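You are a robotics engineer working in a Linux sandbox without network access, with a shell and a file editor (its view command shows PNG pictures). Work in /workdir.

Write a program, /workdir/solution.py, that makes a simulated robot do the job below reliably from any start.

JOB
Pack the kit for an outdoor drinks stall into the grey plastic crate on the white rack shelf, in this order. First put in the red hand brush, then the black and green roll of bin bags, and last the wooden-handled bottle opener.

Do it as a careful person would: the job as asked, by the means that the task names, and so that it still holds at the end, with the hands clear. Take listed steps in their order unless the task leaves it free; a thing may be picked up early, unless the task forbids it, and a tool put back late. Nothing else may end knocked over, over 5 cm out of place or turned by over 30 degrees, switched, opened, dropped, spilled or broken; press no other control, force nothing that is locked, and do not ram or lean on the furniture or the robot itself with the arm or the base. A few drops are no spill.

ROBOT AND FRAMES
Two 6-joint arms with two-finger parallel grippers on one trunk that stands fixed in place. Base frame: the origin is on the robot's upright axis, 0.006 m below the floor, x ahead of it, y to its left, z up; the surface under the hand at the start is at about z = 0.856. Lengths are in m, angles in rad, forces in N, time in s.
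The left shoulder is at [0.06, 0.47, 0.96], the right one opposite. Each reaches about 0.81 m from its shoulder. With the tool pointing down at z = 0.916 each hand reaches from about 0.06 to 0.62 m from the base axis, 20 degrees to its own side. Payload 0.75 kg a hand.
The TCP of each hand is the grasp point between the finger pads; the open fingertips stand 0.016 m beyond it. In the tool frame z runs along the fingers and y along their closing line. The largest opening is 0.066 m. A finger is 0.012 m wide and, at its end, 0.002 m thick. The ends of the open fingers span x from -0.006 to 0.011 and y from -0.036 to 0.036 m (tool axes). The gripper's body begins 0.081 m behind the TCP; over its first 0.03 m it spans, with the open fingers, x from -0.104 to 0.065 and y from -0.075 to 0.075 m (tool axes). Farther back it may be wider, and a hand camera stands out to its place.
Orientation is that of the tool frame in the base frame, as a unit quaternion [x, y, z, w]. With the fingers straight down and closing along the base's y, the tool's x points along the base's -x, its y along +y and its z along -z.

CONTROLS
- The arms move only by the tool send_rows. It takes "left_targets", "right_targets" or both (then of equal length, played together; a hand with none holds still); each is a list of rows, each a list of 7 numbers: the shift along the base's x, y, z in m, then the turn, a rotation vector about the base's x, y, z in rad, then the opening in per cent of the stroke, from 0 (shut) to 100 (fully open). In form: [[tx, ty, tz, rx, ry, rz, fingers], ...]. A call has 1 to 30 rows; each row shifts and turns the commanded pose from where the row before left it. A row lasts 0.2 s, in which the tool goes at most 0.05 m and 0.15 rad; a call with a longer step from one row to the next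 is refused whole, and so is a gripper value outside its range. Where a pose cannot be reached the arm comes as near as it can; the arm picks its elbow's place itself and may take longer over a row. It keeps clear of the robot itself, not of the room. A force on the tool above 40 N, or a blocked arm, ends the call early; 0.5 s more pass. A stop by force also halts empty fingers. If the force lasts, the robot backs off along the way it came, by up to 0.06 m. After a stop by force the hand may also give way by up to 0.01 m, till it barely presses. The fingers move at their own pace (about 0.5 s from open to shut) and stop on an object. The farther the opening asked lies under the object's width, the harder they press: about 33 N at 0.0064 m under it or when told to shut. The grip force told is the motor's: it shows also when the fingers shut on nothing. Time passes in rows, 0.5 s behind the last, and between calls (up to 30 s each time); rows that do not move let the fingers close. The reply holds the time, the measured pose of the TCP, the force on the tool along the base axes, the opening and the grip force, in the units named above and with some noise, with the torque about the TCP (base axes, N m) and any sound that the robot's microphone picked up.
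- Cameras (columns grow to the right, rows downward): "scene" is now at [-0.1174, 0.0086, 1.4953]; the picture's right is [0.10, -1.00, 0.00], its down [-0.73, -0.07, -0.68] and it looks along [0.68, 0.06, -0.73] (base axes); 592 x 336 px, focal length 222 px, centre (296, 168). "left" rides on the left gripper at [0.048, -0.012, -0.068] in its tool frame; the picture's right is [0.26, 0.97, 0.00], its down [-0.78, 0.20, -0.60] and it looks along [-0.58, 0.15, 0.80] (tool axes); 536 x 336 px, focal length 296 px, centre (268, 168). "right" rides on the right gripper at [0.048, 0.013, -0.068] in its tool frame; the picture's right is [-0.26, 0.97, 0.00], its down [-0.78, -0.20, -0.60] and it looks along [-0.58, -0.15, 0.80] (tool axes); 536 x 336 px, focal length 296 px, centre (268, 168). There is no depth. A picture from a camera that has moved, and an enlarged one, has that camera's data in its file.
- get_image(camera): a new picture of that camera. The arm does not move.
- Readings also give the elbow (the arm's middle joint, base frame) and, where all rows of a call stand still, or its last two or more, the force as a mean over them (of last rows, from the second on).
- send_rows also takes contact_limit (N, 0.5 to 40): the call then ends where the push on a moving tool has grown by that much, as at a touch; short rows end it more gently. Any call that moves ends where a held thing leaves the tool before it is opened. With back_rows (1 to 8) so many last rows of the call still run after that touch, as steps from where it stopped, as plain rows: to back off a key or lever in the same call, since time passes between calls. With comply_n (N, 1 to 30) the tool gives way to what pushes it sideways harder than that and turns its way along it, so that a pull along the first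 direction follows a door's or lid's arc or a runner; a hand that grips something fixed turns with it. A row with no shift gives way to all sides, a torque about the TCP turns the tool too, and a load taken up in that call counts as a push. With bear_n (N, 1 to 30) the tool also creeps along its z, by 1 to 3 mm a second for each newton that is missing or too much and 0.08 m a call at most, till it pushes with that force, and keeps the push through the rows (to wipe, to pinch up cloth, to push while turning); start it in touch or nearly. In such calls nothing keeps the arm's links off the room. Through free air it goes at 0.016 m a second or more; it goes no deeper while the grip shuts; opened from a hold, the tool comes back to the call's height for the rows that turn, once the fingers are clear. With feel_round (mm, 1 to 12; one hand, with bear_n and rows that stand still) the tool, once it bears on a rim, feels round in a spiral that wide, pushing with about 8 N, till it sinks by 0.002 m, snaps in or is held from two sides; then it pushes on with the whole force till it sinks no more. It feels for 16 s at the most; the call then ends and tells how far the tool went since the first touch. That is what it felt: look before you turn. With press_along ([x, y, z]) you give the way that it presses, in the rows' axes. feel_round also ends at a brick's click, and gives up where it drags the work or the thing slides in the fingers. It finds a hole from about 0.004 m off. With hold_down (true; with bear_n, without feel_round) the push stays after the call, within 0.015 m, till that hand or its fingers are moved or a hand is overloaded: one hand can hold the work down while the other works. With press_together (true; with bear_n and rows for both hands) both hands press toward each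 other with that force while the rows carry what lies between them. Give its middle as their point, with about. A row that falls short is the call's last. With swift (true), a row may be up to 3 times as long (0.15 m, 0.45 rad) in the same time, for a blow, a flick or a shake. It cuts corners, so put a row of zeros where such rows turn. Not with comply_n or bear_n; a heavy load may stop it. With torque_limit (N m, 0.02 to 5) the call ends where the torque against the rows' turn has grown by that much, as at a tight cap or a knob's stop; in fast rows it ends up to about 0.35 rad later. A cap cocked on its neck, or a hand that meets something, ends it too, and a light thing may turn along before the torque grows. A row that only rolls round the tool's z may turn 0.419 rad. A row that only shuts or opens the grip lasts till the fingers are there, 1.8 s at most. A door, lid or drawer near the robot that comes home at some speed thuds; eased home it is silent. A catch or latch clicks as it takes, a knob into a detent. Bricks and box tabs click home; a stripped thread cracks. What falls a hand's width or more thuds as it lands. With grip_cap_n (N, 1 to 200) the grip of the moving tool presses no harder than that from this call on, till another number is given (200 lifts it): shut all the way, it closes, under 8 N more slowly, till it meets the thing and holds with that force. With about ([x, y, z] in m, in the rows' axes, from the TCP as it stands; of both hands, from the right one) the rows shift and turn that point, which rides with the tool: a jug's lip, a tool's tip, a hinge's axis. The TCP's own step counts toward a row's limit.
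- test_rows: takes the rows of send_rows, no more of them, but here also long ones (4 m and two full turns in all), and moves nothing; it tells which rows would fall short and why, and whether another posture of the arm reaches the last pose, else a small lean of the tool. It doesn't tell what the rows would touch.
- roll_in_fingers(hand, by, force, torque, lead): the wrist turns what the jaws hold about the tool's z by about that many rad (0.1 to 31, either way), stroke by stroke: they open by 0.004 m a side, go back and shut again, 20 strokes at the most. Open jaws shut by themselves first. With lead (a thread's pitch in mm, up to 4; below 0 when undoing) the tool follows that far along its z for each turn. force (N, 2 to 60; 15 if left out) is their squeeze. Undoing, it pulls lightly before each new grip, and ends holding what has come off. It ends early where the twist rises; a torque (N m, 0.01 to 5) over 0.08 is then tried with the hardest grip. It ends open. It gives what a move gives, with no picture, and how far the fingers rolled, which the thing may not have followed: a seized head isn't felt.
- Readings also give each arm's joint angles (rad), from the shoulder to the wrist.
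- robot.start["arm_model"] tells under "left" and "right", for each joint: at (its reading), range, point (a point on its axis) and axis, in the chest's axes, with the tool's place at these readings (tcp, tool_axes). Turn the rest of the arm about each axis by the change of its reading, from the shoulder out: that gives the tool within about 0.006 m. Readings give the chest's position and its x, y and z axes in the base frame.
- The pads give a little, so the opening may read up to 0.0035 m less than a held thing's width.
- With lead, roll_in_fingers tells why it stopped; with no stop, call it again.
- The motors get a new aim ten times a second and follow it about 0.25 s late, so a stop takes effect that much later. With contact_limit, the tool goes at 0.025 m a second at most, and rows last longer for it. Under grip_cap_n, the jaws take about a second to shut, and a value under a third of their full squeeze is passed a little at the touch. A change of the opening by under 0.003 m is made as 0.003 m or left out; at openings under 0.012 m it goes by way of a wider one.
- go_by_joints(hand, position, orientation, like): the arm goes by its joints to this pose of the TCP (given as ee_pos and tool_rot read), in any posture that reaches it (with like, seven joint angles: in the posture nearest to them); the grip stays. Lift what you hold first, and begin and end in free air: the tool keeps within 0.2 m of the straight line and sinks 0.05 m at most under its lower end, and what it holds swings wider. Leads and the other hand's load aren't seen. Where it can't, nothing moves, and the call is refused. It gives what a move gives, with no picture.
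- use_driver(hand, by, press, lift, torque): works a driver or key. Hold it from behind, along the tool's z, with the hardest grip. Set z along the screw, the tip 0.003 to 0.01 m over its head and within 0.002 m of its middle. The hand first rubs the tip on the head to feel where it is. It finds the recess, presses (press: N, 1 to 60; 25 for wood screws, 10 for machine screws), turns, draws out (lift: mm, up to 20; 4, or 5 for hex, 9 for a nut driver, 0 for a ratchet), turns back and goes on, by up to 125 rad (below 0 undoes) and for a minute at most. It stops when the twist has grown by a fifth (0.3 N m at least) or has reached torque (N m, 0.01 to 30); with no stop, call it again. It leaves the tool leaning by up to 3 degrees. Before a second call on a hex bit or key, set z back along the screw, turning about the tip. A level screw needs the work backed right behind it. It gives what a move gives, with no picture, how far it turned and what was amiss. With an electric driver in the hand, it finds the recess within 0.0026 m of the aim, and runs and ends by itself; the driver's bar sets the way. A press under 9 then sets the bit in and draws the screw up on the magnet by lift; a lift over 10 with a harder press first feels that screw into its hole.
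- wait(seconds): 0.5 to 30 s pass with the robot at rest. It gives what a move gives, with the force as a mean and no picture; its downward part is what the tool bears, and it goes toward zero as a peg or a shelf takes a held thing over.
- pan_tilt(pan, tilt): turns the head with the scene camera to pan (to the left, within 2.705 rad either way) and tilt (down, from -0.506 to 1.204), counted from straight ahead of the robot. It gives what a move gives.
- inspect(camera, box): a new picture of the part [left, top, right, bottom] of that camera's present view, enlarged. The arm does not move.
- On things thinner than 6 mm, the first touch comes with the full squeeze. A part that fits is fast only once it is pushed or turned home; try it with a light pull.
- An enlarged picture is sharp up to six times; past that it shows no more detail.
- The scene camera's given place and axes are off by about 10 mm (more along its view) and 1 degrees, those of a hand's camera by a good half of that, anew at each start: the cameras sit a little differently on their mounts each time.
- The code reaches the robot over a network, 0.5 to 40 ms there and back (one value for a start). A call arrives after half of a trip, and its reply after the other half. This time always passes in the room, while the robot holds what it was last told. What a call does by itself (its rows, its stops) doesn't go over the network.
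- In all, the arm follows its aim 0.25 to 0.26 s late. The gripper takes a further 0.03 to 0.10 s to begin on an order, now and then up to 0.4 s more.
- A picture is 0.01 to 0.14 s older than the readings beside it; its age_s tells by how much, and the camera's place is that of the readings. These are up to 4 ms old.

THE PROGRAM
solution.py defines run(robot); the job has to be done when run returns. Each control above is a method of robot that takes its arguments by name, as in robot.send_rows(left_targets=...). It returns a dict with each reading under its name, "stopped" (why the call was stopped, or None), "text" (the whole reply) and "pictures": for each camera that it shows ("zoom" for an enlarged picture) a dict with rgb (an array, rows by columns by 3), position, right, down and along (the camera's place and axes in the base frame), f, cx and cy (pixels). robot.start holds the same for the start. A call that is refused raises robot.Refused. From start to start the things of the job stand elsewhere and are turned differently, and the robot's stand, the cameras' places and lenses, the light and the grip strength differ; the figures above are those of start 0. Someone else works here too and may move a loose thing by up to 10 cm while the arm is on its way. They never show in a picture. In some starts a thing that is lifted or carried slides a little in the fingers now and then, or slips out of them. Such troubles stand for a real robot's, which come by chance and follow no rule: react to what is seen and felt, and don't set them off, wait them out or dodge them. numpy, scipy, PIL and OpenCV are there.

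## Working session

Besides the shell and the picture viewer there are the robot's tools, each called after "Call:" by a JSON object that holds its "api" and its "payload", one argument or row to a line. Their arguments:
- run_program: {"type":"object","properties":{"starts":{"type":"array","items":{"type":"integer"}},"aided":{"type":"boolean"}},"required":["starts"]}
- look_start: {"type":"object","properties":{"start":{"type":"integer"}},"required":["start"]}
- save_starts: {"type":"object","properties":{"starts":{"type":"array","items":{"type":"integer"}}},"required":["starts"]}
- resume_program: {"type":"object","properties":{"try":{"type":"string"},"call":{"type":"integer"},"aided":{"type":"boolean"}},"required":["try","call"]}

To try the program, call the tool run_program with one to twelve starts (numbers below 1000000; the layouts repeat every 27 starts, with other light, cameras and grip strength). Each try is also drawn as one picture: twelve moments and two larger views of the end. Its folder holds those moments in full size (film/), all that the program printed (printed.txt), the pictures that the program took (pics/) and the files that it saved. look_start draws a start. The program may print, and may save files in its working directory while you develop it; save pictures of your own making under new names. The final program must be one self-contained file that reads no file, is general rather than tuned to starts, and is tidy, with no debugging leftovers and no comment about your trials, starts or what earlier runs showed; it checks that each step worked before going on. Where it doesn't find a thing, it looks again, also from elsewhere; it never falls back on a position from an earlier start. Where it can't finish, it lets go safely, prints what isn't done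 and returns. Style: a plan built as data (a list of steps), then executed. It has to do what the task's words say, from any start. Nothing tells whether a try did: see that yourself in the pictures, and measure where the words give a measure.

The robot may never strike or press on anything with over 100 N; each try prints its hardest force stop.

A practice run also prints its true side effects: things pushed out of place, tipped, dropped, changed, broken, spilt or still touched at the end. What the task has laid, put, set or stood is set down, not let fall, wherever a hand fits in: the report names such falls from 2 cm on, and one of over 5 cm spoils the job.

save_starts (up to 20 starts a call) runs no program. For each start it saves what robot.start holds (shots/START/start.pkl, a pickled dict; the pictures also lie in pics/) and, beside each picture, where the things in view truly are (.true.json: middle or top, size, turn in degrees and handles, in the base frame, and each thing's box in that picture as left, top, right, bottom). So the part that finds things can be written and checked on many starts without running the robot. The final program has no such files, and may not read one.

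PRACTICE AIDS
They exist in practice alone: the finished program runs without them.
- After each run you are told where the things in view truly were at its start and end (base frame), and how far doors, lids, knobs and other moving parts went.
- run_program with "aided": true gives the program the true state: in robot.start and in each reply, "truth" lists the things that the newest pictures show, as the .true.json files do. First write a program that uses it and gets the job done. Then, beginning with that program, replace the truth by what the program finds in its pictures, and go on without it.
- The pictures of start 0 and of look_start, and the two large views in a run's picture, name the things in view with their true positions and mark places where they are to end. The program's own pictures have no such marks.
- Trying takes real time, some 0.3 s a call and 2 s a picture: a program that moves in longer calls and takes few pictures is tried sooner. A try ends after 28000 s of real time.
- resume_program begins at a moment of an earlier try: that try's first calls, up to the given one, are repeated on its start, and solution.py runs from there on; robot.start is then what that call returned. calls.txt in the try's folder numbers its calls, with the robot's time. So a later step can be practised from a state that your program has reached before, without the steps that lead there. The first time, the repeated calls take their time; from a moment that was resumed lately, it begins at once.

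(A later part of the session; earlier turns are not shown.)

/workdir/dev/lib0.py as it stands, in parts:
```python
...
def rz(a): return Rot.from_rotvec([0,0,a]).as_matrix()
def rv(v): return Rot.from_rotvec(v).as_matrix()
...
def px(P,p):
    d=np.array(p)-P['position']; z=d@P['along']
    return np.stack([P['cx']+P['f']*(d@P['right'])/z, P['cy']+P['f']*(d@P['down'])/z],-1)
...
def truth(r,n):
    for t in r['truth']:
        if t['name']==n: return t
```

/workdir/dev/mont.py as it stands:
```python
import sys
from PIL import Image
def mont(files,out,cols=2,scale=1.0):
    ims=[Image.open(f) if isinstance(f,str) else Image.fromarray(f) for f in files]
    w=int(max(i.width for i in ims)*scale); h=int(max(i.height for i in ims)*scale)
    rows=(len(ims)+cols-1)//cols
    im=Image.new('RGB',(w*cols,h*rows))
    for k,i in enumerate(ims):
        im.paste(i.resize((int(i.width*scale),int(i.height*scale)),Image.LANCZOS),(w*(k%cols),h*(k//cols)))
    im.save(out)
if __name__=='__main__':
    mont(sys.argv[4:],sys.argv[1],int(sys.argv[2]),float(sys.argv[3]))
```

Call:
{"api": "run_program", "payload": {
  "starts": [0,1,2,3],
  "aided": true
}}

```text
start 0: the program ran to its end; ended at 10 s after 17 calls; force stops 0; side effects: none; picture: runs/006_start0/film.png
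truly, at the start (base frame, m): hand brush middle [0.264, 0.177, 0.895], turned -43.0 degrees; order crate middle [0.596, 0.104, 0.941], turned 94.0 degrees; roll of bin bags middle [0.533, -0.225, 0.883], turned 177.0 degrees; bottle opener middle [0.318, -0.023, 0.863], turned 176.0 degrees; right curtain middle [0.516, 0.534, 1.215], slid to 0.6446 (shut 0.0, open 0.806); bean packet middle [0.522, 0.401, 0.916], turned -89.0 degrees; ring pull middle [0.634, -0.59, 1.02], turned to -0.0 degrees (shut 0.0, open 85.0); ring pull middle [0.612, -0.688, 1.02], turned to -0.0 degrees (shut 0.0, open 85.0); wheat beer can middle [0.635, -0.591, 0.94], turned -101.0 degrees; wheat beer can middle [0.613, -0.688, 0.94], turned -109.0 degrees
truly, at the end (base frame, m): hand brush middle [0.264, 0.177, 0.895], turned -43.0 degrees; order crate middle [0.596, 0.104, 0.941], turned 94.0 degrees; roll of bin bags middle [0.533, -0.225, 0.883], turned 177.0 degrees; bottle opener middle [0.318, -0.023, 0.863], turned 176.0 degrees; right curtain middle [0.516, 0.534, 1.215], slid to 0.6446 (shut 0.0, open 0.806); bean packet middle [0.522, 0.401, 0.916], turned -89.0 degrees; ring pull middle [0.634, -0.59, 1.02], turned to -0.0 degrees (shut 0.0, open 85.0); ring pull middle [0.612, -0.688, 1.02], turned to -0.0 degrees (shut 0.0, open 85.0)
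truly, parts that move: right curtain slides from 0 (shut) to 806 (open) mm: 644.6 at the start, 644.6 to 644.6 on the way, 644.6 at the end; ring pull turns from 0 (shut) to 85 (open) degrees: -0 at the start, -0 to -0 on the way, -0 at the end; ring pull turns from 0 (shut) to 85 (open) degrees: -0 at the start, -0 to -0 on the way, -0 at the end
 l t 1.3 cmd [0.25 0.42 1.16] err [ 4.2  0.4 -2.4] [0.2 0.3 0.1] F [10.9, -2.1, 9.0] w 0.0659 0.1 
 r t 2.6 cmd [ 0.25 -0.5   1.16] err [ 5.2 -0.4  0.8] [0.2 0.3 0.1] F [10.4, -2.9, 9.7] w 0.0659 0.1

start 1: the program ran to its end; ended at 12 s after 17 calls; force stops 0; side effects: none; picture: runs/006_start1/film.png
truly, at the start (base frame, m): hand brush middle [0.249, 0.245, 0.881], turned -57.0 degrees; order crate middle [0.601, 0.066, 0.928], turned -27.0 degrees; roll of bin bags middle [0.484, -0.403, 0.869], turned 90.0 degrees; bottle opener middle [0.294, -0.233, 0.85], turned -159.0 degrees; right curtain middle [0.515, 0.51, 1.202], slid to 0.6446 (shut 0.0, open 0.806); bean packet middle [0.512, 0.377, 0.903], turned -93.0 degrees
truly, at the end (base frame, m): hand brush middle [0.249, 0.245, 0.881], turned -57.0 degrees; order crate middle [0.601, 0.066, 0.928], turned -27.0 degrees; roll of bin bags middle [0.484, -0.403, 0.869], turned 90.0 degrees; bottle opener middle [0.294, -0.233, 0.85], turned -159.0 degrees; right curtain middle [0.515, 0.51, 1.202], slid to 0.6446 (shut 0.0, open 0.806); ring pull middle [0.555, -0.62, 1.006], turned to -0.0 degrees (shut 0.0, open 85.0); bean packet middle [0.512, 0.377, 0.903], turned -93.0 degrees; ring pull middle [0.527, -0.715, 1.006], turned to -0.0 degrees (shut 0.0, open 85.0); wheat beer can middle [0.556, -0.62, 0.926], turned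 -105.0 degrees; crown cap middle [0.67, -0.575, 1.116], turned -79.0 degrees; wheat beer can middle [0.528, -0.716, 0.926], turned -113.0 degrees
truly, parts that move: right curtain slides from 0 (shut) to 806 (open) mm: 644.6 at the start, 644.6 to 644.6 on the way, 644.6 at the end; ring pull turns from 0 (shut) to 85 (open) degrees: -0 at the start, -0 to -0 on the way, -0 at the end; ring pull turns from 0 (shut) to 85 (open) degrees: -0 at the start, -0 to -0 on the way, -0 at the end
 l t 1.3 cmd [0.25 0.42 1.16] err [ 2.2 -0.1 -0.7] [0.3 0.5 0. ] F [10.2, -1.3, 11.5] w 0.066 0.0 
 r t 4.3 cmd [ 0.25 -0.5   1.16] err [ 2.  -2.   2.5] [ 0.6  0.9 -0.2] F [9.2, -0.7, 10.1] w 0.066 0.1

start 2: the program ran to its end; ended at 11 s after 17 calls; force stops 0; side effects: none; picture: runs/006_start2/film.png
truly, at the start (base frame, m): hand brush middle [0.288, 0.192, 0.897], turned -61.0 degrees; order crate middle [0.55, 0.051, 0.943], turned 88.0 degrees; roll of bin bags middle [0.496, -0.312, 0.884], turned 161.0 degrees; bottle opener middle [0.316, -0.186, 0.865], turned 48.0 degrees; right curtain middle [0.433, 0.56, 1.217], slid to 0.6446 (shut 0.0, open 0.806); bean packet middle [0.453, 0.428, 0.918], turned -83.0 degrees; bean packet middle [0.453, 0.428, 0.773], turned -77.0 degrees
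truly, at the end (base frame, m): hand brush middle [0.288, 0.192, 0.897], turned -61.0 degrees; order crate middle [0.55, 0.051, 0.943], turned 88.0 degrees; roll of bin bags middle [0.496, -0.312, 0.884], turned 161.0 degrees; bottle opener middle [0.316, -0.186, 0.865], turned 48.0 degrees; right curtain middle [0.433, 0.56, 1.217], slid to 0.6446 (shut 0.0, open 0.806); bean packet middle [0.453, 0.428, 0.918], turned -83.0 degrees; bean packet middle [0.453, 0.428, 0.773], turned -77.0 degrees; ring pull middle [0.666, -0.546, 1.021], turned to -0.0 degrees (shut 0.0, open 85.0)
truly, parts that move: right curtain slides from 0 (shut) to 806 (open) mm: 644.6 at the start, 644.6 to 644.6 on the way, 644.6 at the end; ring pull turns from 0 (shut) to 85 (open) degrees: -0 at the start, -0 to -0 on the way, -0 at the end
 l t 1.3 cmd [0.25 0.42 1.16] err [ 3.1 -0.3  1.7] [ 0.1  0.1 -0.1] F [9.5, -0.3, 6.4] w 0.066 0.1 
 r t 4.3 cmd [ 0.25 -0.5   1.16] err [ 1.7 -3.2  3.5] [0.8 0.5 0.1] F [11.0, -0.7, 11.8] w 0.066 0.1

start 3: the program ran to its end; ended at 9 s after 17 calls; force stops 0; side effects: none; picture: runs/006_start3/film.png
truly, at the start (base frame, m): hand brush middle [0.336, 0.253, 0.895], turned -115.0 degrees; order crate middle [0.631, 0.14, 0.941], turned -86.0 degrees; roll of bin bags middle [0.531, -0.237, 0.883], turned 126.0 degrees; bottle opener middle [0.315, -0.05, 0.863], turned -30.0 degrees; ring pull middle [0.577, -0.524, 1.02], turned to -0.0 degrees (shut 0.0, open 85.0); ring pull middle [0.544, -0.619, 1.02], turned to -0.0 degrees (shut 0.0, open 85.0); right curtain middle [0.587, 0.606, 1.215], slid to 0.6446 (shut 0.0, open 0.806); wheat beer can middle [0.578, -0.525, 0.94], turned -108.0 degrees; wheat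 beer can middle [0.545, -0.619, 0.94], turned -116.0 degrees; bean packet middle [0.578, 0.473, 0.916], turned -96.0 degrees; crown cap middle [0.693, -0.485, 1.13], turned -82.0 degrees; ring pull middle [0.478, -0.721, 0.888], turned to -0.0 degrees (shut 0.0, open 85.0); ring pull middle [0.601, -0.591, 0.891], turned to -0.0 degrees (shut 0.0, open 85.0); crown cap middle [0.708, -0.621, 1.13], turned -104.0 degrees; beer bottle middle [0.693, -0.485, 0.994], turned -82.0 degrees
truly, at the end (base frame, m): hand brush middle [0.336, 0.253, 0.895], turned -115.0 degrees; order crate middle [0.631, 0.14, 0.941], turned -86.0 degrees; roll of bin bags middle [0.531, -0.237, 0.883], turned 126.0 degrees; bottle opener middle [0.315, -0.05, 0.863], turned -30.0 degrees; ring pull middle [0.544, -0.619, 1.02], turned to -0.0 degrees (shut 0.0, open 85.0); ring pull middle [0.577, -0.524, 1.02], turned to -0.0 degrees (shut 0.0, open 85.0); right curtain middle [0.587, 0.606, 1.215], slid to 0.6446 (shut 0.0, open 0.806); wheat beer can middle [0.545, -0.619, 0.94], turned -116.0 degrees; wheat beer can middle [0.578, -0.525, 0.94], turned -108.0 degrees; bean packet middle [0.578, 0.473, 0.916], turned -96.0 degrees; ring pull middle [0.478, -0.721, 0.888], turned to -0.0 degrees (shut 0.0, open 85.0); crown cap middle [0.693, -0.485, 1.13], turned -82.0 degrees
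truly, parts that move: ring pull turns from 0 (shut) to 85 (open) degrees: -0 at the start, -0 to -0 on the way, -0 at the end; ring pull turns from 0 (shut) to 85 (open) degrees: -0 at the start, -0 to -0 on the way, -0 at the end; right curtain slides from 0 (shut) to 806 (open) mm: 644.6 at the start, 644.6 to 644.6 on the way, 644.6 at the end; ring pull turns from 0 (shut) to 85 (open) degrees: -0 at the start, -0 to -0 on the way, -0 at the end; ring pull turns from 0 (shut) to 85 (open) degrees: -0 at the start, -0 to -0 on the way, -0 at the end
 l t 1.3 cmd [0.25 0.42 1.16] err [ 5.1 -1.9 -2.3] [ 0.1  0.2 -0.1] F [10.6, -1.0, 9.7] w 0.0659 0.1 
 r t 2.5 cmd [ 0.25 -0.5   1.16] err [ 2.9 -0.1  0.1] [ 0.1  0.2 -0.1] F [10.6, -0.5, 9.0] w 0.0659 0.0
```

```bash
cd /workdir; cat > dev/cal.py <<'E'
import sys,glob,time; sys.path.insert(0,'dev')
from lib0 import *; from mont import mont; import cv2
from scipy.optimize import least_squares
def axes(P): return np.stack([P['right'],P['down'],P['along']],1)
def K(P): return np.array([[P['f'],0,P['cx']-.5],[0,P['f'],P['cy']-.5],[0,0,1]])
def fix(P,x):
    A=axes(P); B=A@rv(x[3:])
    return dict(P,position=P['position']+A@x[:3],right=B[:,0],down=B[:,1],along=B[:,2])
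def Hplane(P,z):
    return K(P)@axes(P).T@np.stack([[1,0,0],[0,1,0],np.array([0,0,z])-P['position']],1)
def prep(g):
    g=np.log(g.astype(np.float32)+12); d=cv2.GaussianBlur(g,(0,0),1.0)-cv2.GaussianBlur(g,(0,0),8)
    return np.clip(128+140*d,0,255).astype(np.uint8)
def tracks(ref,others):
    g0=cv2.cvtColor(ref['rgb'],cv2.COLOR_RGB2GRAY); sift=cv2.SIFT_create(contrastThreshold=0.015)
    k0,d0=sift.detectAndCompute(g0,None); p0=np.float32([k.pt for k in k0])
    out=np.full((len(others),len(p0),2),np.nan)
    for j,P in enumerate(others):
        H=Hplane(P,0.9)@np.linalg.inv(Hplane(ref,0.9))
        g=cv2.warpPerspective(cv2.cvtColor(P['rgb'],cv2.COLOR_RGB2GRAY),H,g0.shape[::-1],flags=cv2.WARP_INVERSE_MAP|cv2.INTER_CUBIC,borderMode=cv2.BORDER_REPLICATE)
        k,d=sift.detectAndCompute(g,None)
        m=[a for a,b in cv2.BFMatcher().knnMatch(d0,d,k=2) if a.distance<0.75*b.distance]
        i=np.array([a.queryIdx for a in m]); q=np.float32([k[a.trainIdx].pt for a in m])
        q2,st,_=cv2.calcOpticalFlowPyrLK(prep(g0),prep(g),p0[i],q.copy(),winSize=(13,13),maxLevel=0,flags=cv2.OPTFLOW_USE_INITIAL_FLOW)
        ok=(st[:,0]>0)&(np.linalg.norm(q2-q,axis=1)<1.5)&(np.linalg.norm(q-p0[i],axis=1)<0.1*ref['f'])
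        u=cv2.perspectiveTransform(q2[None].astype(float),H)[0]
        ok&=(u>8).all(1)&(u<np.array(g0.shape[::-1])-8).all(1)
        out[j,i[ok]]=u[ok]
    keep=np.isfinite(out[...,0]).sum(0)>=2
    return p0[keep],out[:,keep]
def calib(views):
    ref,others=views[-1],views[:-1]
    p0,obs=tracks(ref,others)
    def rays(P,u):
        r=np.concatenate([u,np.ones(u.shape[:-1]+(1,))],-1)@np.linalg.inv(K(P)).T@axes(P).T
        return r/np.linalg.norm(r,axis=-1,keepdims=True)
    seen=np.isfinite(obs[...,0]); obs=np.nan_to_num(obs)
    def res(x,full=False):
        r=fix(ref,x); a=rays(r,p0); A=[];B=[]
        for P,u,s in zip(others,obs,seen):
            P=fix(P,x); b=rays(P,u)
            A.append(np.cross(b,a)*s[:,None]); B.append(np.cross(b,r['position']-P['position'])*s[:,None])
        A=np.array(A);B=np.array(B)
        rho=-(A*B).sum((0,2))/(B*B).sum((0,2))
        e=(A+B*rho[:,None])[seen]/0.0005
        if full: return e,r['position']+a/rho[:,None]
        return e
    x=np.zeros(6); w=np.ones((seen.sum(),1))
    for sc in (10,3,1.5,1,1):
        x=least_squares(lambda x:np.r_[(res(x)*w).ravel()*0.3,x/[.008,.008,.012,.017,.017,.017]],x,x_scale=0.01).x
        w=1/(1+(res(x)**2).sum(1,keepdims=True)/sc**2/4)
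    e,X=res(x,True)
    print('n',len(p0),seen.sum(1),'med',np.median(np.linalg.norm(e,axis=1))*0.5,'mrad t',x[:3]*1000,'r',np.degrees(x[3:]))
    return x
def boxpts(t):
    s=np.array(t['size'])/2
    return np.array([[a,b,c] for c in(-1,1) for a,b in((-1,-1),(1,-1),(1,1),(-1,1))])*s@rz(np.radians(t['yaw'])).T+t['centre']
def drawbox(im,P,t,col):
    u=np.int32((px(P,boxpts(t))-.5)*16)
    cv2.polylines(im,[u[:4],u[4:]],True,col,1,cv2.LINE_AA,4)
if __name__=='__main__':
    ims=[]
    for f in sorted(glob.glob('runs/006_*/log.pkl')):
        D=pickle.load(open(f,'rb')); t0=time.time()
        x=calib([p for a,p in D['cal']]); print(time.time()-t0,[round(p['f']) for a,p in D['cal']])
        P=D['order crate']; im=P['rgb'].copy()
        for n in ('order crate',):
            drawbox(im,P,truth(D,n),(255,0,0)); drawbox(im,fix(P,x),truth(D,n),(0,255,0))
        ims.append(im)
    mont(ims,'pics/a.png',2,1.3)
E
python3 dev/cal.py
```

```text
n 111 [41 83 70 76] med 0.39440257603694345 mrad t [-0.1203 -6.3786 -4.3766] r [ 0.3755 -0.5866  0.028 ]
0.33951544761657715 [287, 376, 278, 451, 446]
n 124 [55 92 61 66] med 0.5878249015999322 mrad t [4.5181 2.8215 0.8723] r [0.2885 0.4084 0.3226]
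0.2757396697998047 [325, 377, 315, 447, 445]
n 108 [61 70 57 66] med 0.40607929794542136 mrad t [-3.4481 -5.4716 -3.8086] r [-0.1429  0.0404 -0.1698]
0.29632139205932617 [302, 375, 293, 454, 448]
n 128 [58 87 77 72] med 0.487902459867687 mrad t [ 2.8241 -0.4733 -0.3661] r [-0.9867  0.0272 -0.9589]
0.2785980701446533 [313, 376, 300, 454, 448]
```

View /workdir/pics/a.png

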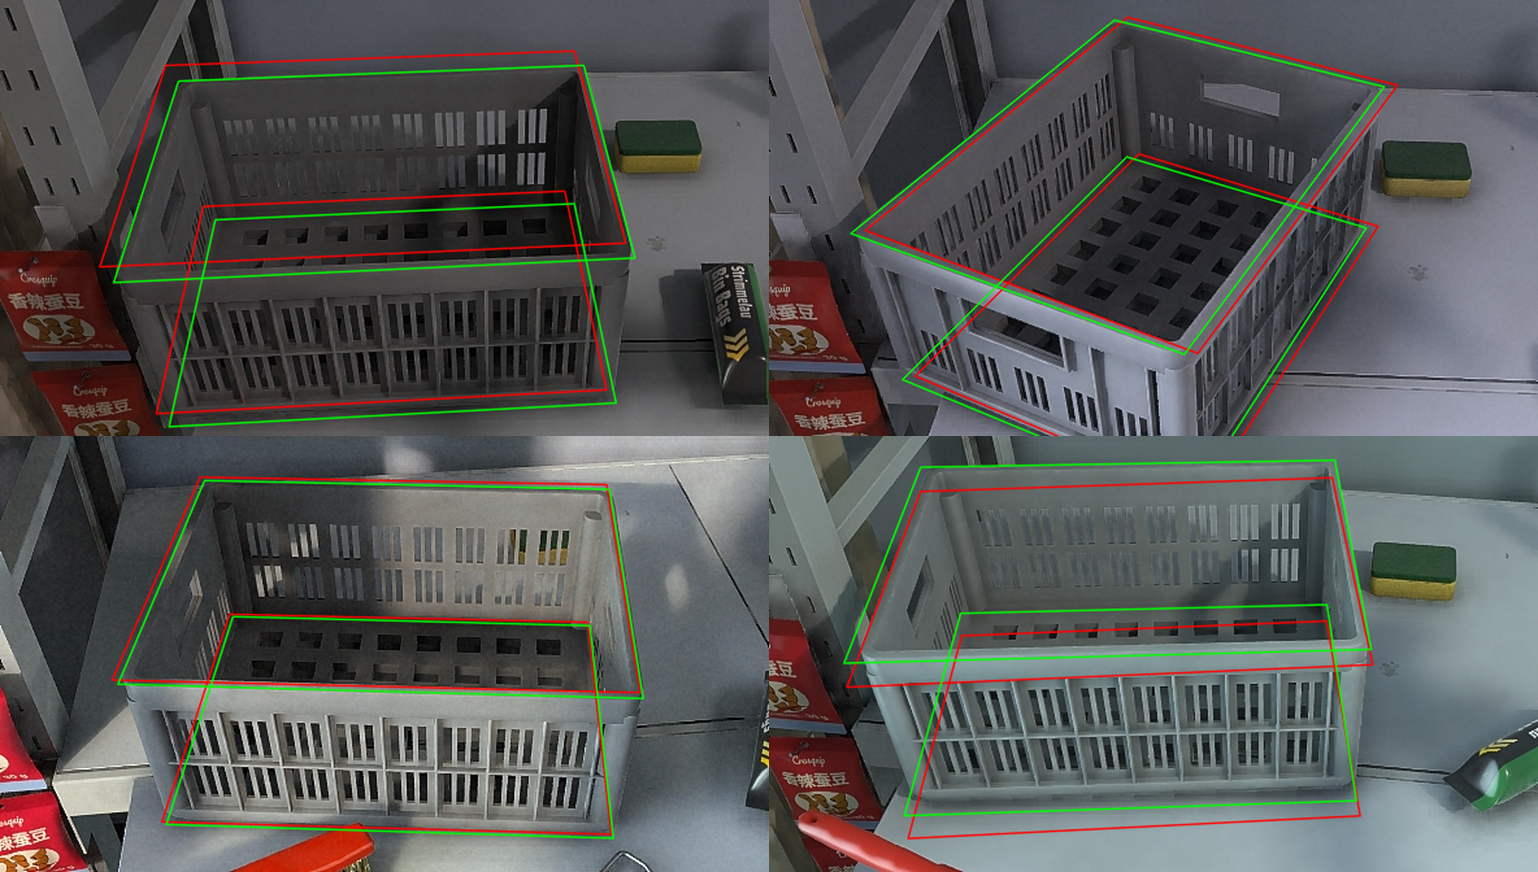

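```bash
cd /workdir; cat > dev/rect.py <<'E'
import sys; sys.path.insert(0,'dev')
from cal import *
def rect(P,t,o,a,b,ra,rb,res=0.0007,grid=0.05):
    A,B=np.meshgrid(np.arange(*ra,res),np.arange(*rb,res)[::-1])
    X=(np.array(o)+A[...,None]*np.array(a)+B[...,None]*np.array(b))@rz(np.radians(t['yaw'])).T+[*t['centre'][:2],t['foot_top_z'][0]]
    u=(px(P,X)-.5).astype(np.float32); im=cv2.remap(P['rgb'],u[...,0],u[...,1],cv2.INTER_CUBIC)
    im=(255*(im/255.)**0.75).astype(np.uint8)
    for v in np.arange(-0.3,0.3,0.01):
        L=14 if round(v*100)%5==0 else 6; col=(255,0,0) if abs(v)<1e-6 else (255,255,0)
        c=int((v-ra[0])/res); cv2.line(im,(c,0),(c,L),col); cv2.line(im,(c,im.shape[0]),(c,im.shape[0]-L),col)
        r=int((rb[1]-v)/res); cv2.line(im,(0,r),(L,r),col); cv2.line(im,(im.shape[1],r),(im.shape[1]-L,r),col)
    return im
if __name__=='__main__':
  Ds=[pickle.load(open(f,'rb')) for f in sorted(glob.glob('runs/006_*/log.pkl'))]
  xs=[calib([p for a,p in D['cal']]) for D in Ds]
  def G(i,n): return fix(Ds[i][n],xs[i]),truth(Ds[i],n)
  c='order crate'; W=(-.22,.22); Z=(-.01,.19)
  ims=[rect(*G(3,c),[0,-.15,0],[1,0,0],[0,0,1],W,Z),rect(*G(2,c),[0,-.14,0],[1,0,0],[0,0,1],W,Z),
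   rect(*G(1,c),[-.2,0,0],[0,1,0],[0,0,1],W,Z),rect(*G(1,c),[.19,0,0],[0,1,0],[0,0,1],W,Z),
   rect(*G(1,c),[0,0,.015],[1,0,0],[0,1,0],W,(-.05,.15)),rect(*G(3,c),[0,0,.17],[1,0,0],[0,1,0],W,(-.17,.03)),
   rect(*G(0,'hand brush'),[0,0,.07],[1,0,0],[0,1,0],W,(-.1,.1)),rect(*G(2,'hand brush'),[0,-.012,0],[1,0,0],[0,0,1],W,Z)]
  mont(ims,'pics/a.png',2)
E
python3 dev/rect.py >/dev/null
```

```text
(no output)
```

View /workdir/pics/a.png

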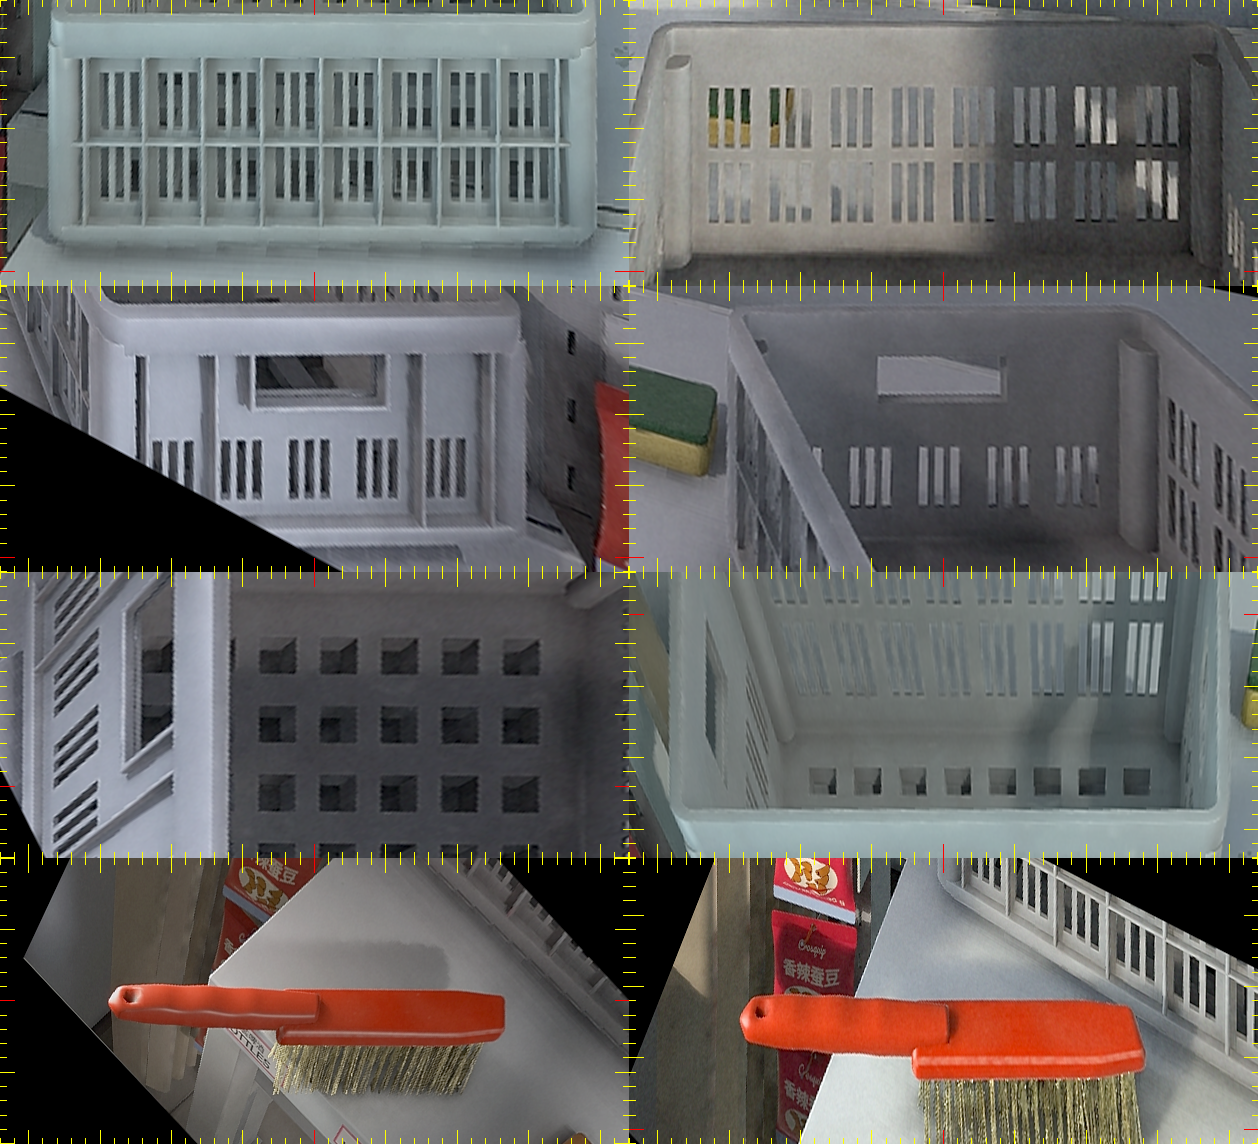

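```bash
cd /workdir; mkdir -p parts; cat > parts/00_head.py <<'E'
"""Pack the hand brush, the roll of bin bags and the bottle opener into the crate.

The head camera finds the crate and the things; the hand cameras centre each grip.
A thing that the picking arm cannot bring into the crate is first set down on the
shelf where the other arm can take it.  Lengths are in m, angles in rad.
"""
import itertools
from dataclasses import dataclass, replace

import cv2
import numpy as np
from scipy.ndimage import map_coordinates
from scipy.optimize import least_squares, minimize
from scipy.spatial.transform import Rotation


class Trouble(Exception):
    """A step did not work."""


# ---------------------------------------------------------------- geometry

X, Y, Z = np.eye(3)


def turn(rotvec):
    """Rotation matrices for rotation vectors of any leading shape."""
    rotvec = np.asarray(rotvec, float)
    flat = Rotation.from_rotvec(rotvec.reshape(-1, 3)).as_matrix()
    return flat.reshape(rotvec.shape + (3,))


def about(axis, angle):
    return turn(np.asarray(angle, float)[..., None] * axis)


def turn_between(start, end):
    return Rotation.from_matrix(end @ np.swapaxes(start, -1, -2)).as_rotvec()


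def norm(vectors):
    return np.linalg.norm(vectors, axis=-1)


def unit(vectors):
    return vectors / np.maximum(norm(vectors), 1e-9)[..., None]


def wrap(angle, period=2 * np.pi):
    return (angle + period / 2) % period - period / 2


def grid(*axes):
    """All combinations of the given values, one per row."""
    return np.stack(np.meshgrid(*axes, indexing="ij"), -1).reshape(-1, len(axes)).astype(float)


def span(half, step):
    """Values from -half to half that include zero."""
    count = int(round(half / step))
    return np.arange(-count, count + 1) * step


def placed(points, pose):
    """Points of an upright thing in the base frame; a pose is [x, y, z, yaw]."""
    pose = np.asarray(pose, float)
    return points @ np.swapaxes(about(Z, pose[..., 3]), -1, -2) + pose[..., None, :3]


def local(points, pose):
    return (points - pose[:3]) @ about(Z, pose[3])


def along_lines(lines, step):
    """Evenly spaced points on line segments, and the direction at each."""
    points, directions = [], []
    for a, b in np.asarray(lines, float):
        count = max(1, int(round(norm(b - a) / step)))
        points += [a + (b - a) * (i + 0.5) / count for i in range(count)]
        directions += [unit(b - a)] * count
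    return np.array(points), np.array(directions)


# ---------------------------------------------------------------- pictures

@dataclass
class View:
    """A picture with its camera; the columns of axes are right, down and along."""
    rgb: np.ndarray
    position: np.ndarray
    axes: np.ndarray
    f: float
    centre: np.ndarray

    @classmethod
    def of(cls, picture):
        axes = np.stack([picture["right"], picture["down"], picture["along"]], 1)
        return cls(np.asarray(picture["rgb"], np.uint8), np.array(picture["position"], float),
                   Rotation.from_matrix(axes).as_matrix(), picture["f"],
                   np.array([picture["cx"], picture["cy"]]) - 0.5)

    @property
    def size(self):
        return np.array(self.rgb.shape[1::-1])

    def mounted(self, offset):
        """The view with the camera shifted and turned in its own axes."""
        return replace(self, position=self.position + self.axes @ offset[:3],
                       axes=self.axes @ turn(offset[3:]))

    def project(self, points):
        seen = (points - self.position) @ self.axes
        return self.centre + self.f * seen[..., :2] / np.maximum(seen[..., 2:], 0.005)

    def on_plane(self, pixels, height):
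        flat = (np.asarray(pixels, float) - self.centre) / self.f
        rays = flat @ self.axes[:, :2].T + self.axes[:, 2]
        return self.position + rays * (height - self.position[2]) / np.minimum(rays[..., 2:], -0.05)

    def shows(self, pixels, border=0):
        return ((pixels >= border) & (pixels <= self.size - 1 - border)).all(-1)

    def edges(self, points, directions):
        """Pixels of edge points, and the normal of the edge at each."""
        pixels = self.project(points)
        tangent = unit(self.project(points + 0.001 * directions) - pixels)
        return pixels, tangent[..., ::-1] * [1, -1]


def sample(image, pixels):
    """Nearest values of an image; zero outside it."""
    padded = np.pad(image, [(1, 1), (1, 1)] + [(0, 0)] * (image.ndim - 2))
    column = np.clip(pixels[..., 0] + 1.5, 0, image.shape[1] + 1).astype(np.int32)
    row = np.clip(pixels[..., 1] + 1.5, 0, image.shape[0] + 1).astype(np.int32)
    return padded[row, column]


def blur(image, sigma):
    return cv2.GaussianBlur(image.astype(np.float32), (0, 0), sigma)


def edge_field(rgb, sigma=0.9):
    """Edge strength (0 to 1) times cosine and sine of twice the gradient's angle."""
    level = blur(np.log(rgb.mean(2) + 10), sigma)
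    gy, gx = np.gradient(level)
    power = gx * gx + gy * gy
    floor = max(0.012 ** 2, 8 * np.percentile(power, 30))
    return np.dstack([gx * gx - gy * gy, 2 * gx * gy]) / (power + floor)[..., None]


def doubled(normals):
    nx, ny = normals[..., 0], normals[..., 1]
    return np.stack([nx * nx - ny * ny, 2 * nx * ny], -1)


def edge_support(field, pixels, normals):
    return (sample(field, pixels) * doubled(normals)).sum(-1)


def nearest_edges(level, pixels, normals, reach):
    """The strongest step of an image near each pixel along its normal, and its size."""
    offsets = span(reach, 0.25)

    def values(shift):
        at = pixels[:, None] + (offsets + shift)[None, :, None] * normals[:, None]
        return map_coordinates(level, [at[..., 1], at[..., 0]], order=1, mode="nearest")

    step = np.abs(values(0.75) - values(-0.75))
    best = step.argmax(1)
    strength = step.max(1) * (best > 0) * (best < len(offsets) - 1)
    return pixels + offsets[best, None] * normals, strength
E
cat > parts/10_crate.py <<'E'


# ---------------------------------------------------------------- finding the crate

CRATE_OUTER = np.array([0.2, 0.15])
CRATE_INNER = np.array([0.188, 0.138])
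CRATE_HEIGHT = 0.17
CRATE_FLOOR = 0.013


def crate_lines():
    """The crate's edges: those of its frame, and those of its slots and holes."""
    frame, holes = [], []

    def rectangle(middle, u, v, ends=True):
        holes.extend((middle + s * u - v, middle + s * u + v) for s in (-1, 1))
        if ends:
            holes.extend((middle + s * v - u, middle + s * v + u) for s in (-1, 1))

    columns = (np.arange(8) - 3.5) * 0.043, (np.arange(5) - 2) * 0.048
    for (i, j), side in itertools.product(((0, 1), (1, 0)), (-1, 1)):
        run, out = np.eye(3)[i], side * np.eye(3)[j]
        half, outer, inner = (CRATE_OUTER[i] - 0.02) * run, CRATE_OUTER[j], CRATE_INNER[j]
        for offset, z in ((outer, CRATE_HEIGHT - 0.001), (inner, CRATE_HEIGHT - 0.001),
                          (outer, 0.14), (outer, 0.008)):
            frame.append((offset * out + z * Z - half, offset * out + z * Z + half))
        wall = (inner + 0.0015) * out
        rows = (0.052, 0.104) if i == 0 else (0.052,)
        for column, slot, z in itertools.product(columns[i], (-0.011, 0, 0.011), rows):
            rectangle(wall + (column + slot) * run + z * Z, 0.0032 * run, 0.0205 * Z, slot == 0)
        if i == 1:
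            rectangle(wall + 0.121 * Z, 0.045 * run, 0.015 * Z)
    for x, y in grid(*columns):
        rectangle(np.array([x, y, CRATE_FLOOR]), 0.0125 * X, 0.0125 * Y)
    return frame, holes


def crate_model(frame_step, hole_step):
    parts = [along_lines(lines, step) for lines, step in zip(crate_lines(), (frame_step, hole_step))]
    return [np.concatenate(both) for both in zip(*parts)]


CRATE_POINTS, CRATE_DIRECTIONS = crate_model(0.008, 0.02)


def crate_visible(view, pose):
    """Indices of the crate's edge points that its own walls do not hide."""
    eye, points = local(view.position, pose), CRATE_POINTS
    rise = (CRATE_HEIGHT - points[:, 2:]) / (eye[2] - points[:, 2:])
    through_top = (np.abs(points + (eye - points) * rise)[:, :2] < CRATE_INNER).all(1)
    inside = (np.abs(points[:, :2]) < CRATE_INNER + 0.003).all(1)
    facing = ((np.abs(points[:, :2]) >= CRATE_INNER)
              & (eye[:2] * np.sign(points[:, :2]) > CRATE_OUTER + 0.2)).any(1)
    return np.flatnonzero((through_top & inside) | facing | (points[:, 2] > CRATE_HEIGHT - 0.005))


def crate_edges(view, poses, chosen):
    poses = np.asarray(poses)
    return view.edges(placed(CRATE_POINTS[chosen], poses),
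                      placed(CRATE_DIRECTIONS[chosen], poses * [0, 0, 0, 1]))


def best_crate_pose(view, field, poses, count):
    chosen = crate_visible(view, poses.mean(0))
    chosen = np.random.default_rng(0).permutation(chosen)[:count]
    support = edge_support(field, *crate_edges(view, poses, chosen)).mean(-1)
    return support.max(), poses[support.argmax()]


def search_crate(view, middle, reach, yaws):
    """The crate's pose within reach of a point on the shelf, and its edge support."""
    field = edge_field(view.rgb)
    pixels_per_m = view.f / norm(middle - view.position)
    coarse, medium = blur(field, 0.006 * pixels_per_m), blur(field, 0.002 * pixels_per_m)
    places = grid(span(reach, 0.012), span(reach, 0.012), [0], [0])
    found = [best_crate_pose(view, coarse, places + [*middle, yaw], 250) for yaw in yaws]
    near = grid(span(0.016, 0.004), span(0.016, 0.004), span(0.012, 0.006), span(0.03, 0.015))
    fine = grid(span(0.004, 0.002), span(0.012, 0.002), span(0.004, 0.002), span(0.014, 0.007))
    refined = []
    for _, pose in sorted(found, key=lambda item: -item[0])[:4]:
        pose = best_crate_pose(view, medium, pose + near, 500)[1]
        refined.append(best_crate_pose(view, field, pose + fine, 800))
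    return max(refined, key=lambda item: item[0])


def fit_crate(views, pose, spread):
    """Fit the crate's pose and the camera's mount to the edges in several views.

    spread tells how far each of the four pose and six mount values may be off.
    """
    chosen = [crate_visible(view, pose) for view in views]
    levels = [blur(np.log(view.rgb.mean(2) + 10), 0.8) for view in views]

    def edges(x):
        return [crate_edges(view.mounted(x[4:]), pose + x[:4], some)
                for view, some in zip(views, chosen)]

    def shifted(view, pixels, normals):
        shifts = grid(*[span(0.025 * view.f, 1.0)] * 2)
        support = edge_support(edge_field(view.rgb), pixels + shifts[:, None], normals).mean(1)
        return pixels + shifts[support.argmax()], view.shows(pixels, 4) * 0.3

    def snapped(view, level, pixels, normals):
        goal, strength = nearest_edges(level, pixels, normals, max(1.5, 0.003 * view.f))
        return goal, view.shows(pixels, 4) * strength / (strength + 0.05)

    def misfit(x, goals):
        off = [((pixels - goal) * normals).sum(1) * weight
               for (pixels, normals), (goal, weight) in zip(edges(x), goals)]
        return np.concatenate(off + [x / spread])

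    x = np.zeros(10)
    goals = [shifted(view, *seen) for view, seen in zip(views, edges(x))]
    for _ in range(7):
        x = least_squares(misfit, x, args=(goals,), x_scale=spread, loss="soft_l1",
                          f_scale=0.5, max_nfev=6).x
        goals = [snapped(view, level, *seen) for view, level, seen in zip(views, levels, edges(x))]
    support = [edge_support(edge_field(view.rgb), pixels, normals)[view.shows(pixels)].mean()
               for view, (pixels, normals) in zip(views, edges(x))]
    return pose + x[:4], x[4:], np.array(support)
E
cat > dev/load.py <<'E'
import glob,pickle,json,sys,time,os
sys.path.insert(0,'/workdir/dev')
for f in sorted(glob.glob('/workdir/parts/[0-8]*.py')): exec(compile(open(f).read(),f,'exec'))
from mont import mont
np.set_printoptions(precision=3,suppress=True,linewidth=200)
NAMES={'brush':'hand brush','roll':'roll of bin bags','opener':'bottle opener','crate':'order crate'}
def true_thing(s,n):
    for k in (s%27,s%27+27):
        for t in json.load(open(f'/workdir/shots/{k}/pics/000_scene.true.json'))['things']:
            if t['name']==NAMES.get(n,n): return t
def true_pose(s,n):
    t=true_thing(s,n); return np.array([*t['centre'][:2],true_thing(s,'crate')['foot_top_z'][0],np.radians(t['yaw'])])
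def perr(p,t,per=np.pi): return np.round(np.r_[(p[:3]-t[:3])*1000,np.degrees(wrap(p[3]-t[3],per))],1)
def start(s): return pickle.load(open(f'/workdir/shots/{s}/start.pkl','rb'))
def dots(im,px,col,r=0):
    for u in px.reshape(-1,2):
        if abs(u).max()<5000: cv2.circle(im,(int(round(u[0])),int(round(u[1]))),r,col,-1)
    return im
E
cat > dev/t1.py <<'E'
from load import *
ims=[]
for s in range(4):
    D=pickle.load(open(f'runs/006_start{s}/log.pkl','rb')); t0=time.time()
    v=View.of(D['over']); sc,p=search_crate(v,np.array([0.6,0.08,0.85]),0.24,np.arange(0,np.pi,0.06))
    t1=time.time()
    vs=[View.of(D['order crate'])]+[View.of(p) for a,p in D['cal'][:4]]
    q,m,sup=fit_crate(vs,p,np.array([.05,.05,.03,.1,.01,.01,.02,.02,.02,.02]))
    T=true_pose(s,'crate'); print(s,round(sc,2),perr(p,T),perr(q,T),m[:3]*1000,np.degrees(m[3:]),sup,t1-t0,time.time()-t1)
    v=vs[0].mounted(m); im=cv2.resize(v.rgb,None,fx=1.5,fy=1.5,interpolation=cv2.INTER_CUBIC)
    ims.append(dots(im,(crate_edges(v,q,crate_visible(v,q))[0]+.5)*1.5-.5,(255,255,0),1))
mont(ims,'pics/a.png',2)
for s in range(40):
    v=View.of(start(s)['pictures']['scene']); sc,p=search_crate(v,np.array([0.6,0.08,0.85]),0.24,np.arange(0,np.pi,0.06))
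    print(s,round(sc,2),perr(p,true_pose(s,'crate')),end='; ')
E
python3 dev/t1.py
```

```text
0 0.59 [-4.  -8.  -8.  -1.2] [ 3.6  2.2  3.5 -0.5] [-0.084 -8.617 -0.545] [ 0.319 -0.602  0.019] [0.534 0.577 0.595 0.603 0.632] 4.4405083656311035 0.5175654888153076
1 0.56 [-7. 12.  3. -0.] [ 3.4 -4.8 -3.2 -1.1] [2.286 3.741 7.546] [0.465 0.894 0.369] [0.5   0.481 0.506 0.548 0.59 ] 4.2874755859375 0.5539226531982422
2 0.59 [-2.  -3.  -2.  -0.3] [-0.5 -4.2 -2.5 -0.2] [ 5.298 -5.789  2.1  ] [-0.343 -0.266 -0.178] [0.561 0.57  0.598 0.472 0.608] 4.2498087882995605 0.5016016960144043
3 0.58 [31.   0.   4.  -0.7] [ 6.7 -0.2  6.8 -0.1] [  2.837   7.    -18.65 ] [-0.537 -0.047 -0.936] [0.656 0.52  0.556 0.618 0.729] 4.35504150390625 0.5077915191650391
0 0.51 [ -4.  -16.  -10.    0.9]; 1 0.43 [-13.    4.    9.   -0.9]; 2 0.47 [-8.  -5.   2.  -1.6]; 3 0.46 [29. 14.  2. -2.]; 4 0.61 [ 11.  -12.   12.   -1.1]; 5 0.47 [-12.   -3.    0.    0.4]; 6 0.54 [6.  6.  6.  0.2]; 7 0.5 [ 3.  -1.  -2.  -0.7]; 8 0.49 [ -4.  -15.    4.    0.9]; 9 0.5 [ -6.  -14.   14.   -0.1]; 10 0.56 [-11.   -2.   16.    0.2]; 11 0.37 [-7.   5.  17.   1.8]; 12 0.38 [-1.  21.  21.   0.9]; 13 0.51 [-10.   -8.   22.   -1.5]; 14 0.47 [ 13.  -19.   15.    0.4]; 15 0.46 [-11.   17.   21.    1.9]; 16 0.57 [-14.   14.    2.   -0.6]; 17 0.55 [ 8.  15.  -5.  -0.4]; 18 0.59 [ 8.  11.  -4.   0.7]; 19 0.45 [13.  -2.   2.   0.7]; 20 0.58 [14.  -4.  -7.   1.6]; 21 0.41 [-22.   16.   14.    1.4]; 22 0.25 [-135.  -341.    -3.   -82.1]; 23 0.46 [ -5.  -14.    0.    1.7]; 24 0.47 [-18.   19.   16.    2.2]; 25 0.49 [-12.   17.  -15.    0.9]; 26 0.42 [-34.   -9.   -6.   -2.9]; 27 0.52 [ -6.  -22.    4.    0.5]; 28 0.46 [ 1.  12.   3.   1.3]; 29 0.45 [10.  13.  -6.   0.1]; 30 0.49 [-3.  -2.  10.   0.5]; 31 0.42 [-19.    0.   -6.    1.9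]; 32 0.54 [-6.   3.  10.  -0.4]; 33 0.49 [ 2.   2.  12.   0.2]; 34 0.48 [ -3.  -15.    0.   -0.3]; 35 0.45 [ 6.   1.  -2.  -0.4]; 36 0.47 [-24.   -8.    6.    0.8]; 37 0.46 [ 3.  16.  10.   2.3]; 38 0.5 [-9.  -1.  23.  -1.7]; 39 0.39 [-1.  -3.  -1.  -0.8]; 
```

View /workdir/pics/a.png

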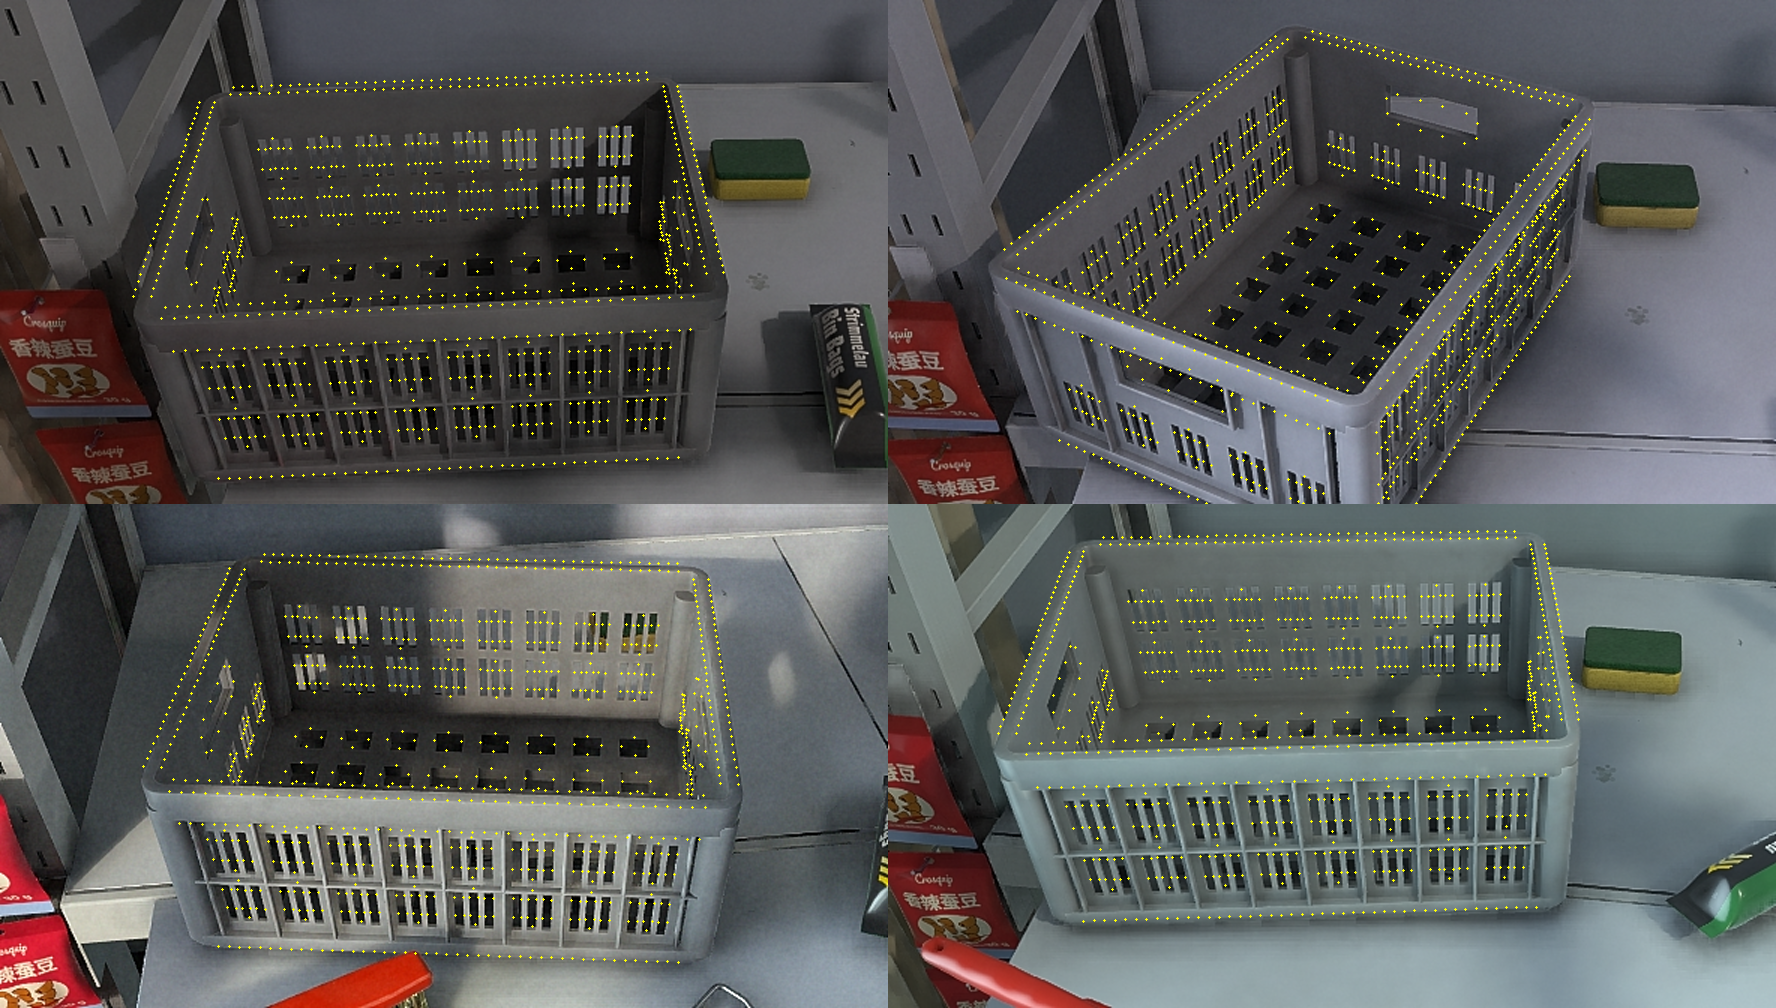

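```bash
cd /workdir; python3 - <<'E'
s=open('dev/cal.py').read()
s=s.replace("def calib(views):","def calib(views,crate=None):")
s=s.replace("    e,X=res(x,True)\n","""    if crate is not None:
        Rc=rz(np.radians(crate['yaw'])); o=np.array([*crate['centre'][:2],crate['foot_top_z'][0]])
        def ratio(x):
            X=(res(x,True)[1]-o)@Rc; c=(fix(ref,x)['position']-o)@Rc; best=np.full(len(X),np.inf)
            for k,v in ((0,.191),(0,-.191),(1,.141),(1,-.141),(2,.012)):
                t=(v-c[k])/(X[:,k]-c[k]); Q=c+t[:,None]*(X-c)
                ok=(abs(Q[:,0])<.192)&(abs(Q[:,1])<.142)&(Q[:,2]>.011)&(Q[:,2]<.15)&(t>0)
                best=np.where(ok,np.minimum(best,t),best)
            return best
        for it in range(3):
            r=ratio(x); m=np.isfinite(r); m&=abs(r/np.median(r[m])-1)<.03
            x=least_squares(lambda x:np.r_[(res(x)*w).ravel()*0.3,x/[.02,.02,.04,.03,.03,.03],(np.median(ratio(x)[m])-1)/.002],x,x_scale=0.01).x
            w=1/(1+(res(x)**2).sum(1,keepdims=True)/4)
    e,X=res(x,True)
""")
open('dev/cal.py','w').write(s)
E
cat > dev/rect2.py <<'E'
from rect import *
Ds=[pickle.load(open(f,'rb')) for f in sorted(glob.glob('runs/006_*/log.pkl'))]
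c='order crate'
xs=[calib([p for a,p in D['cal']],truth(D,c)) for D in Ds]; pickle.dump(xs,open('dev/xs.pkl','wb'))
def G(i,n): return fix(Ds[i][n],xs[i]),truth(Ds[i],n)
W=(-.22,.22); Z=(-.01,.19)
ims=[rect(*G(3,c),[0,-.141,0],[1,0,0],[0,0,1],W,Z),rect(*G(3,c),[0,.139,0],[1,0,0],[0,0,1],W,Z),
 rect(*G(2,c),[0,.141,0],[1,0,0],[0,0,1],W,Z),rect(*G(2,c),[0,-.139,0],[1,0,0],[0,0,1],W,Z),
 rect(*G(1,c),[-.191,0,0],[0,1,0],[0,0,1],W,Z),rect(*G(1,c),[.189,0,0],[0,1,0],[0,0,1],W,Z),
 rect(*G(1,c),[0,0,.17],[1,0,0],[0,1,0],W,(-.03,.17)),rect(*G(3,c),[0,0,.17],[1,0,0],[0,1,0],W,(-.17,.03))]
mont(ims,'pics/a.png',2)
E
python3 dev/rect2.py
```

```text
n 111 [41 83 70 76] med 0.39170498579413326 mrad t [-0.0722 -7.5221 -0.9771] r [ 0.3734 -0.5901  0.0276]
n 124 [55 92 61 66] med 0.5906032201121372 mrad t [4.8837 1.4724 7.5977] r [0.2922 0.406  0.3234]
n 108 [61 70 57 66] med 0.39881679344348564 mrad t [-3.6949 -7.0972  1.5348] r [-0.1456  0.0446 -0.1691]
n 128 [58 87 77 72] med 0.49191903832672434 mrad t [  2.4655   3.5583 -17.2241] r [-0.9923  0.0225 -0.958 ]
```

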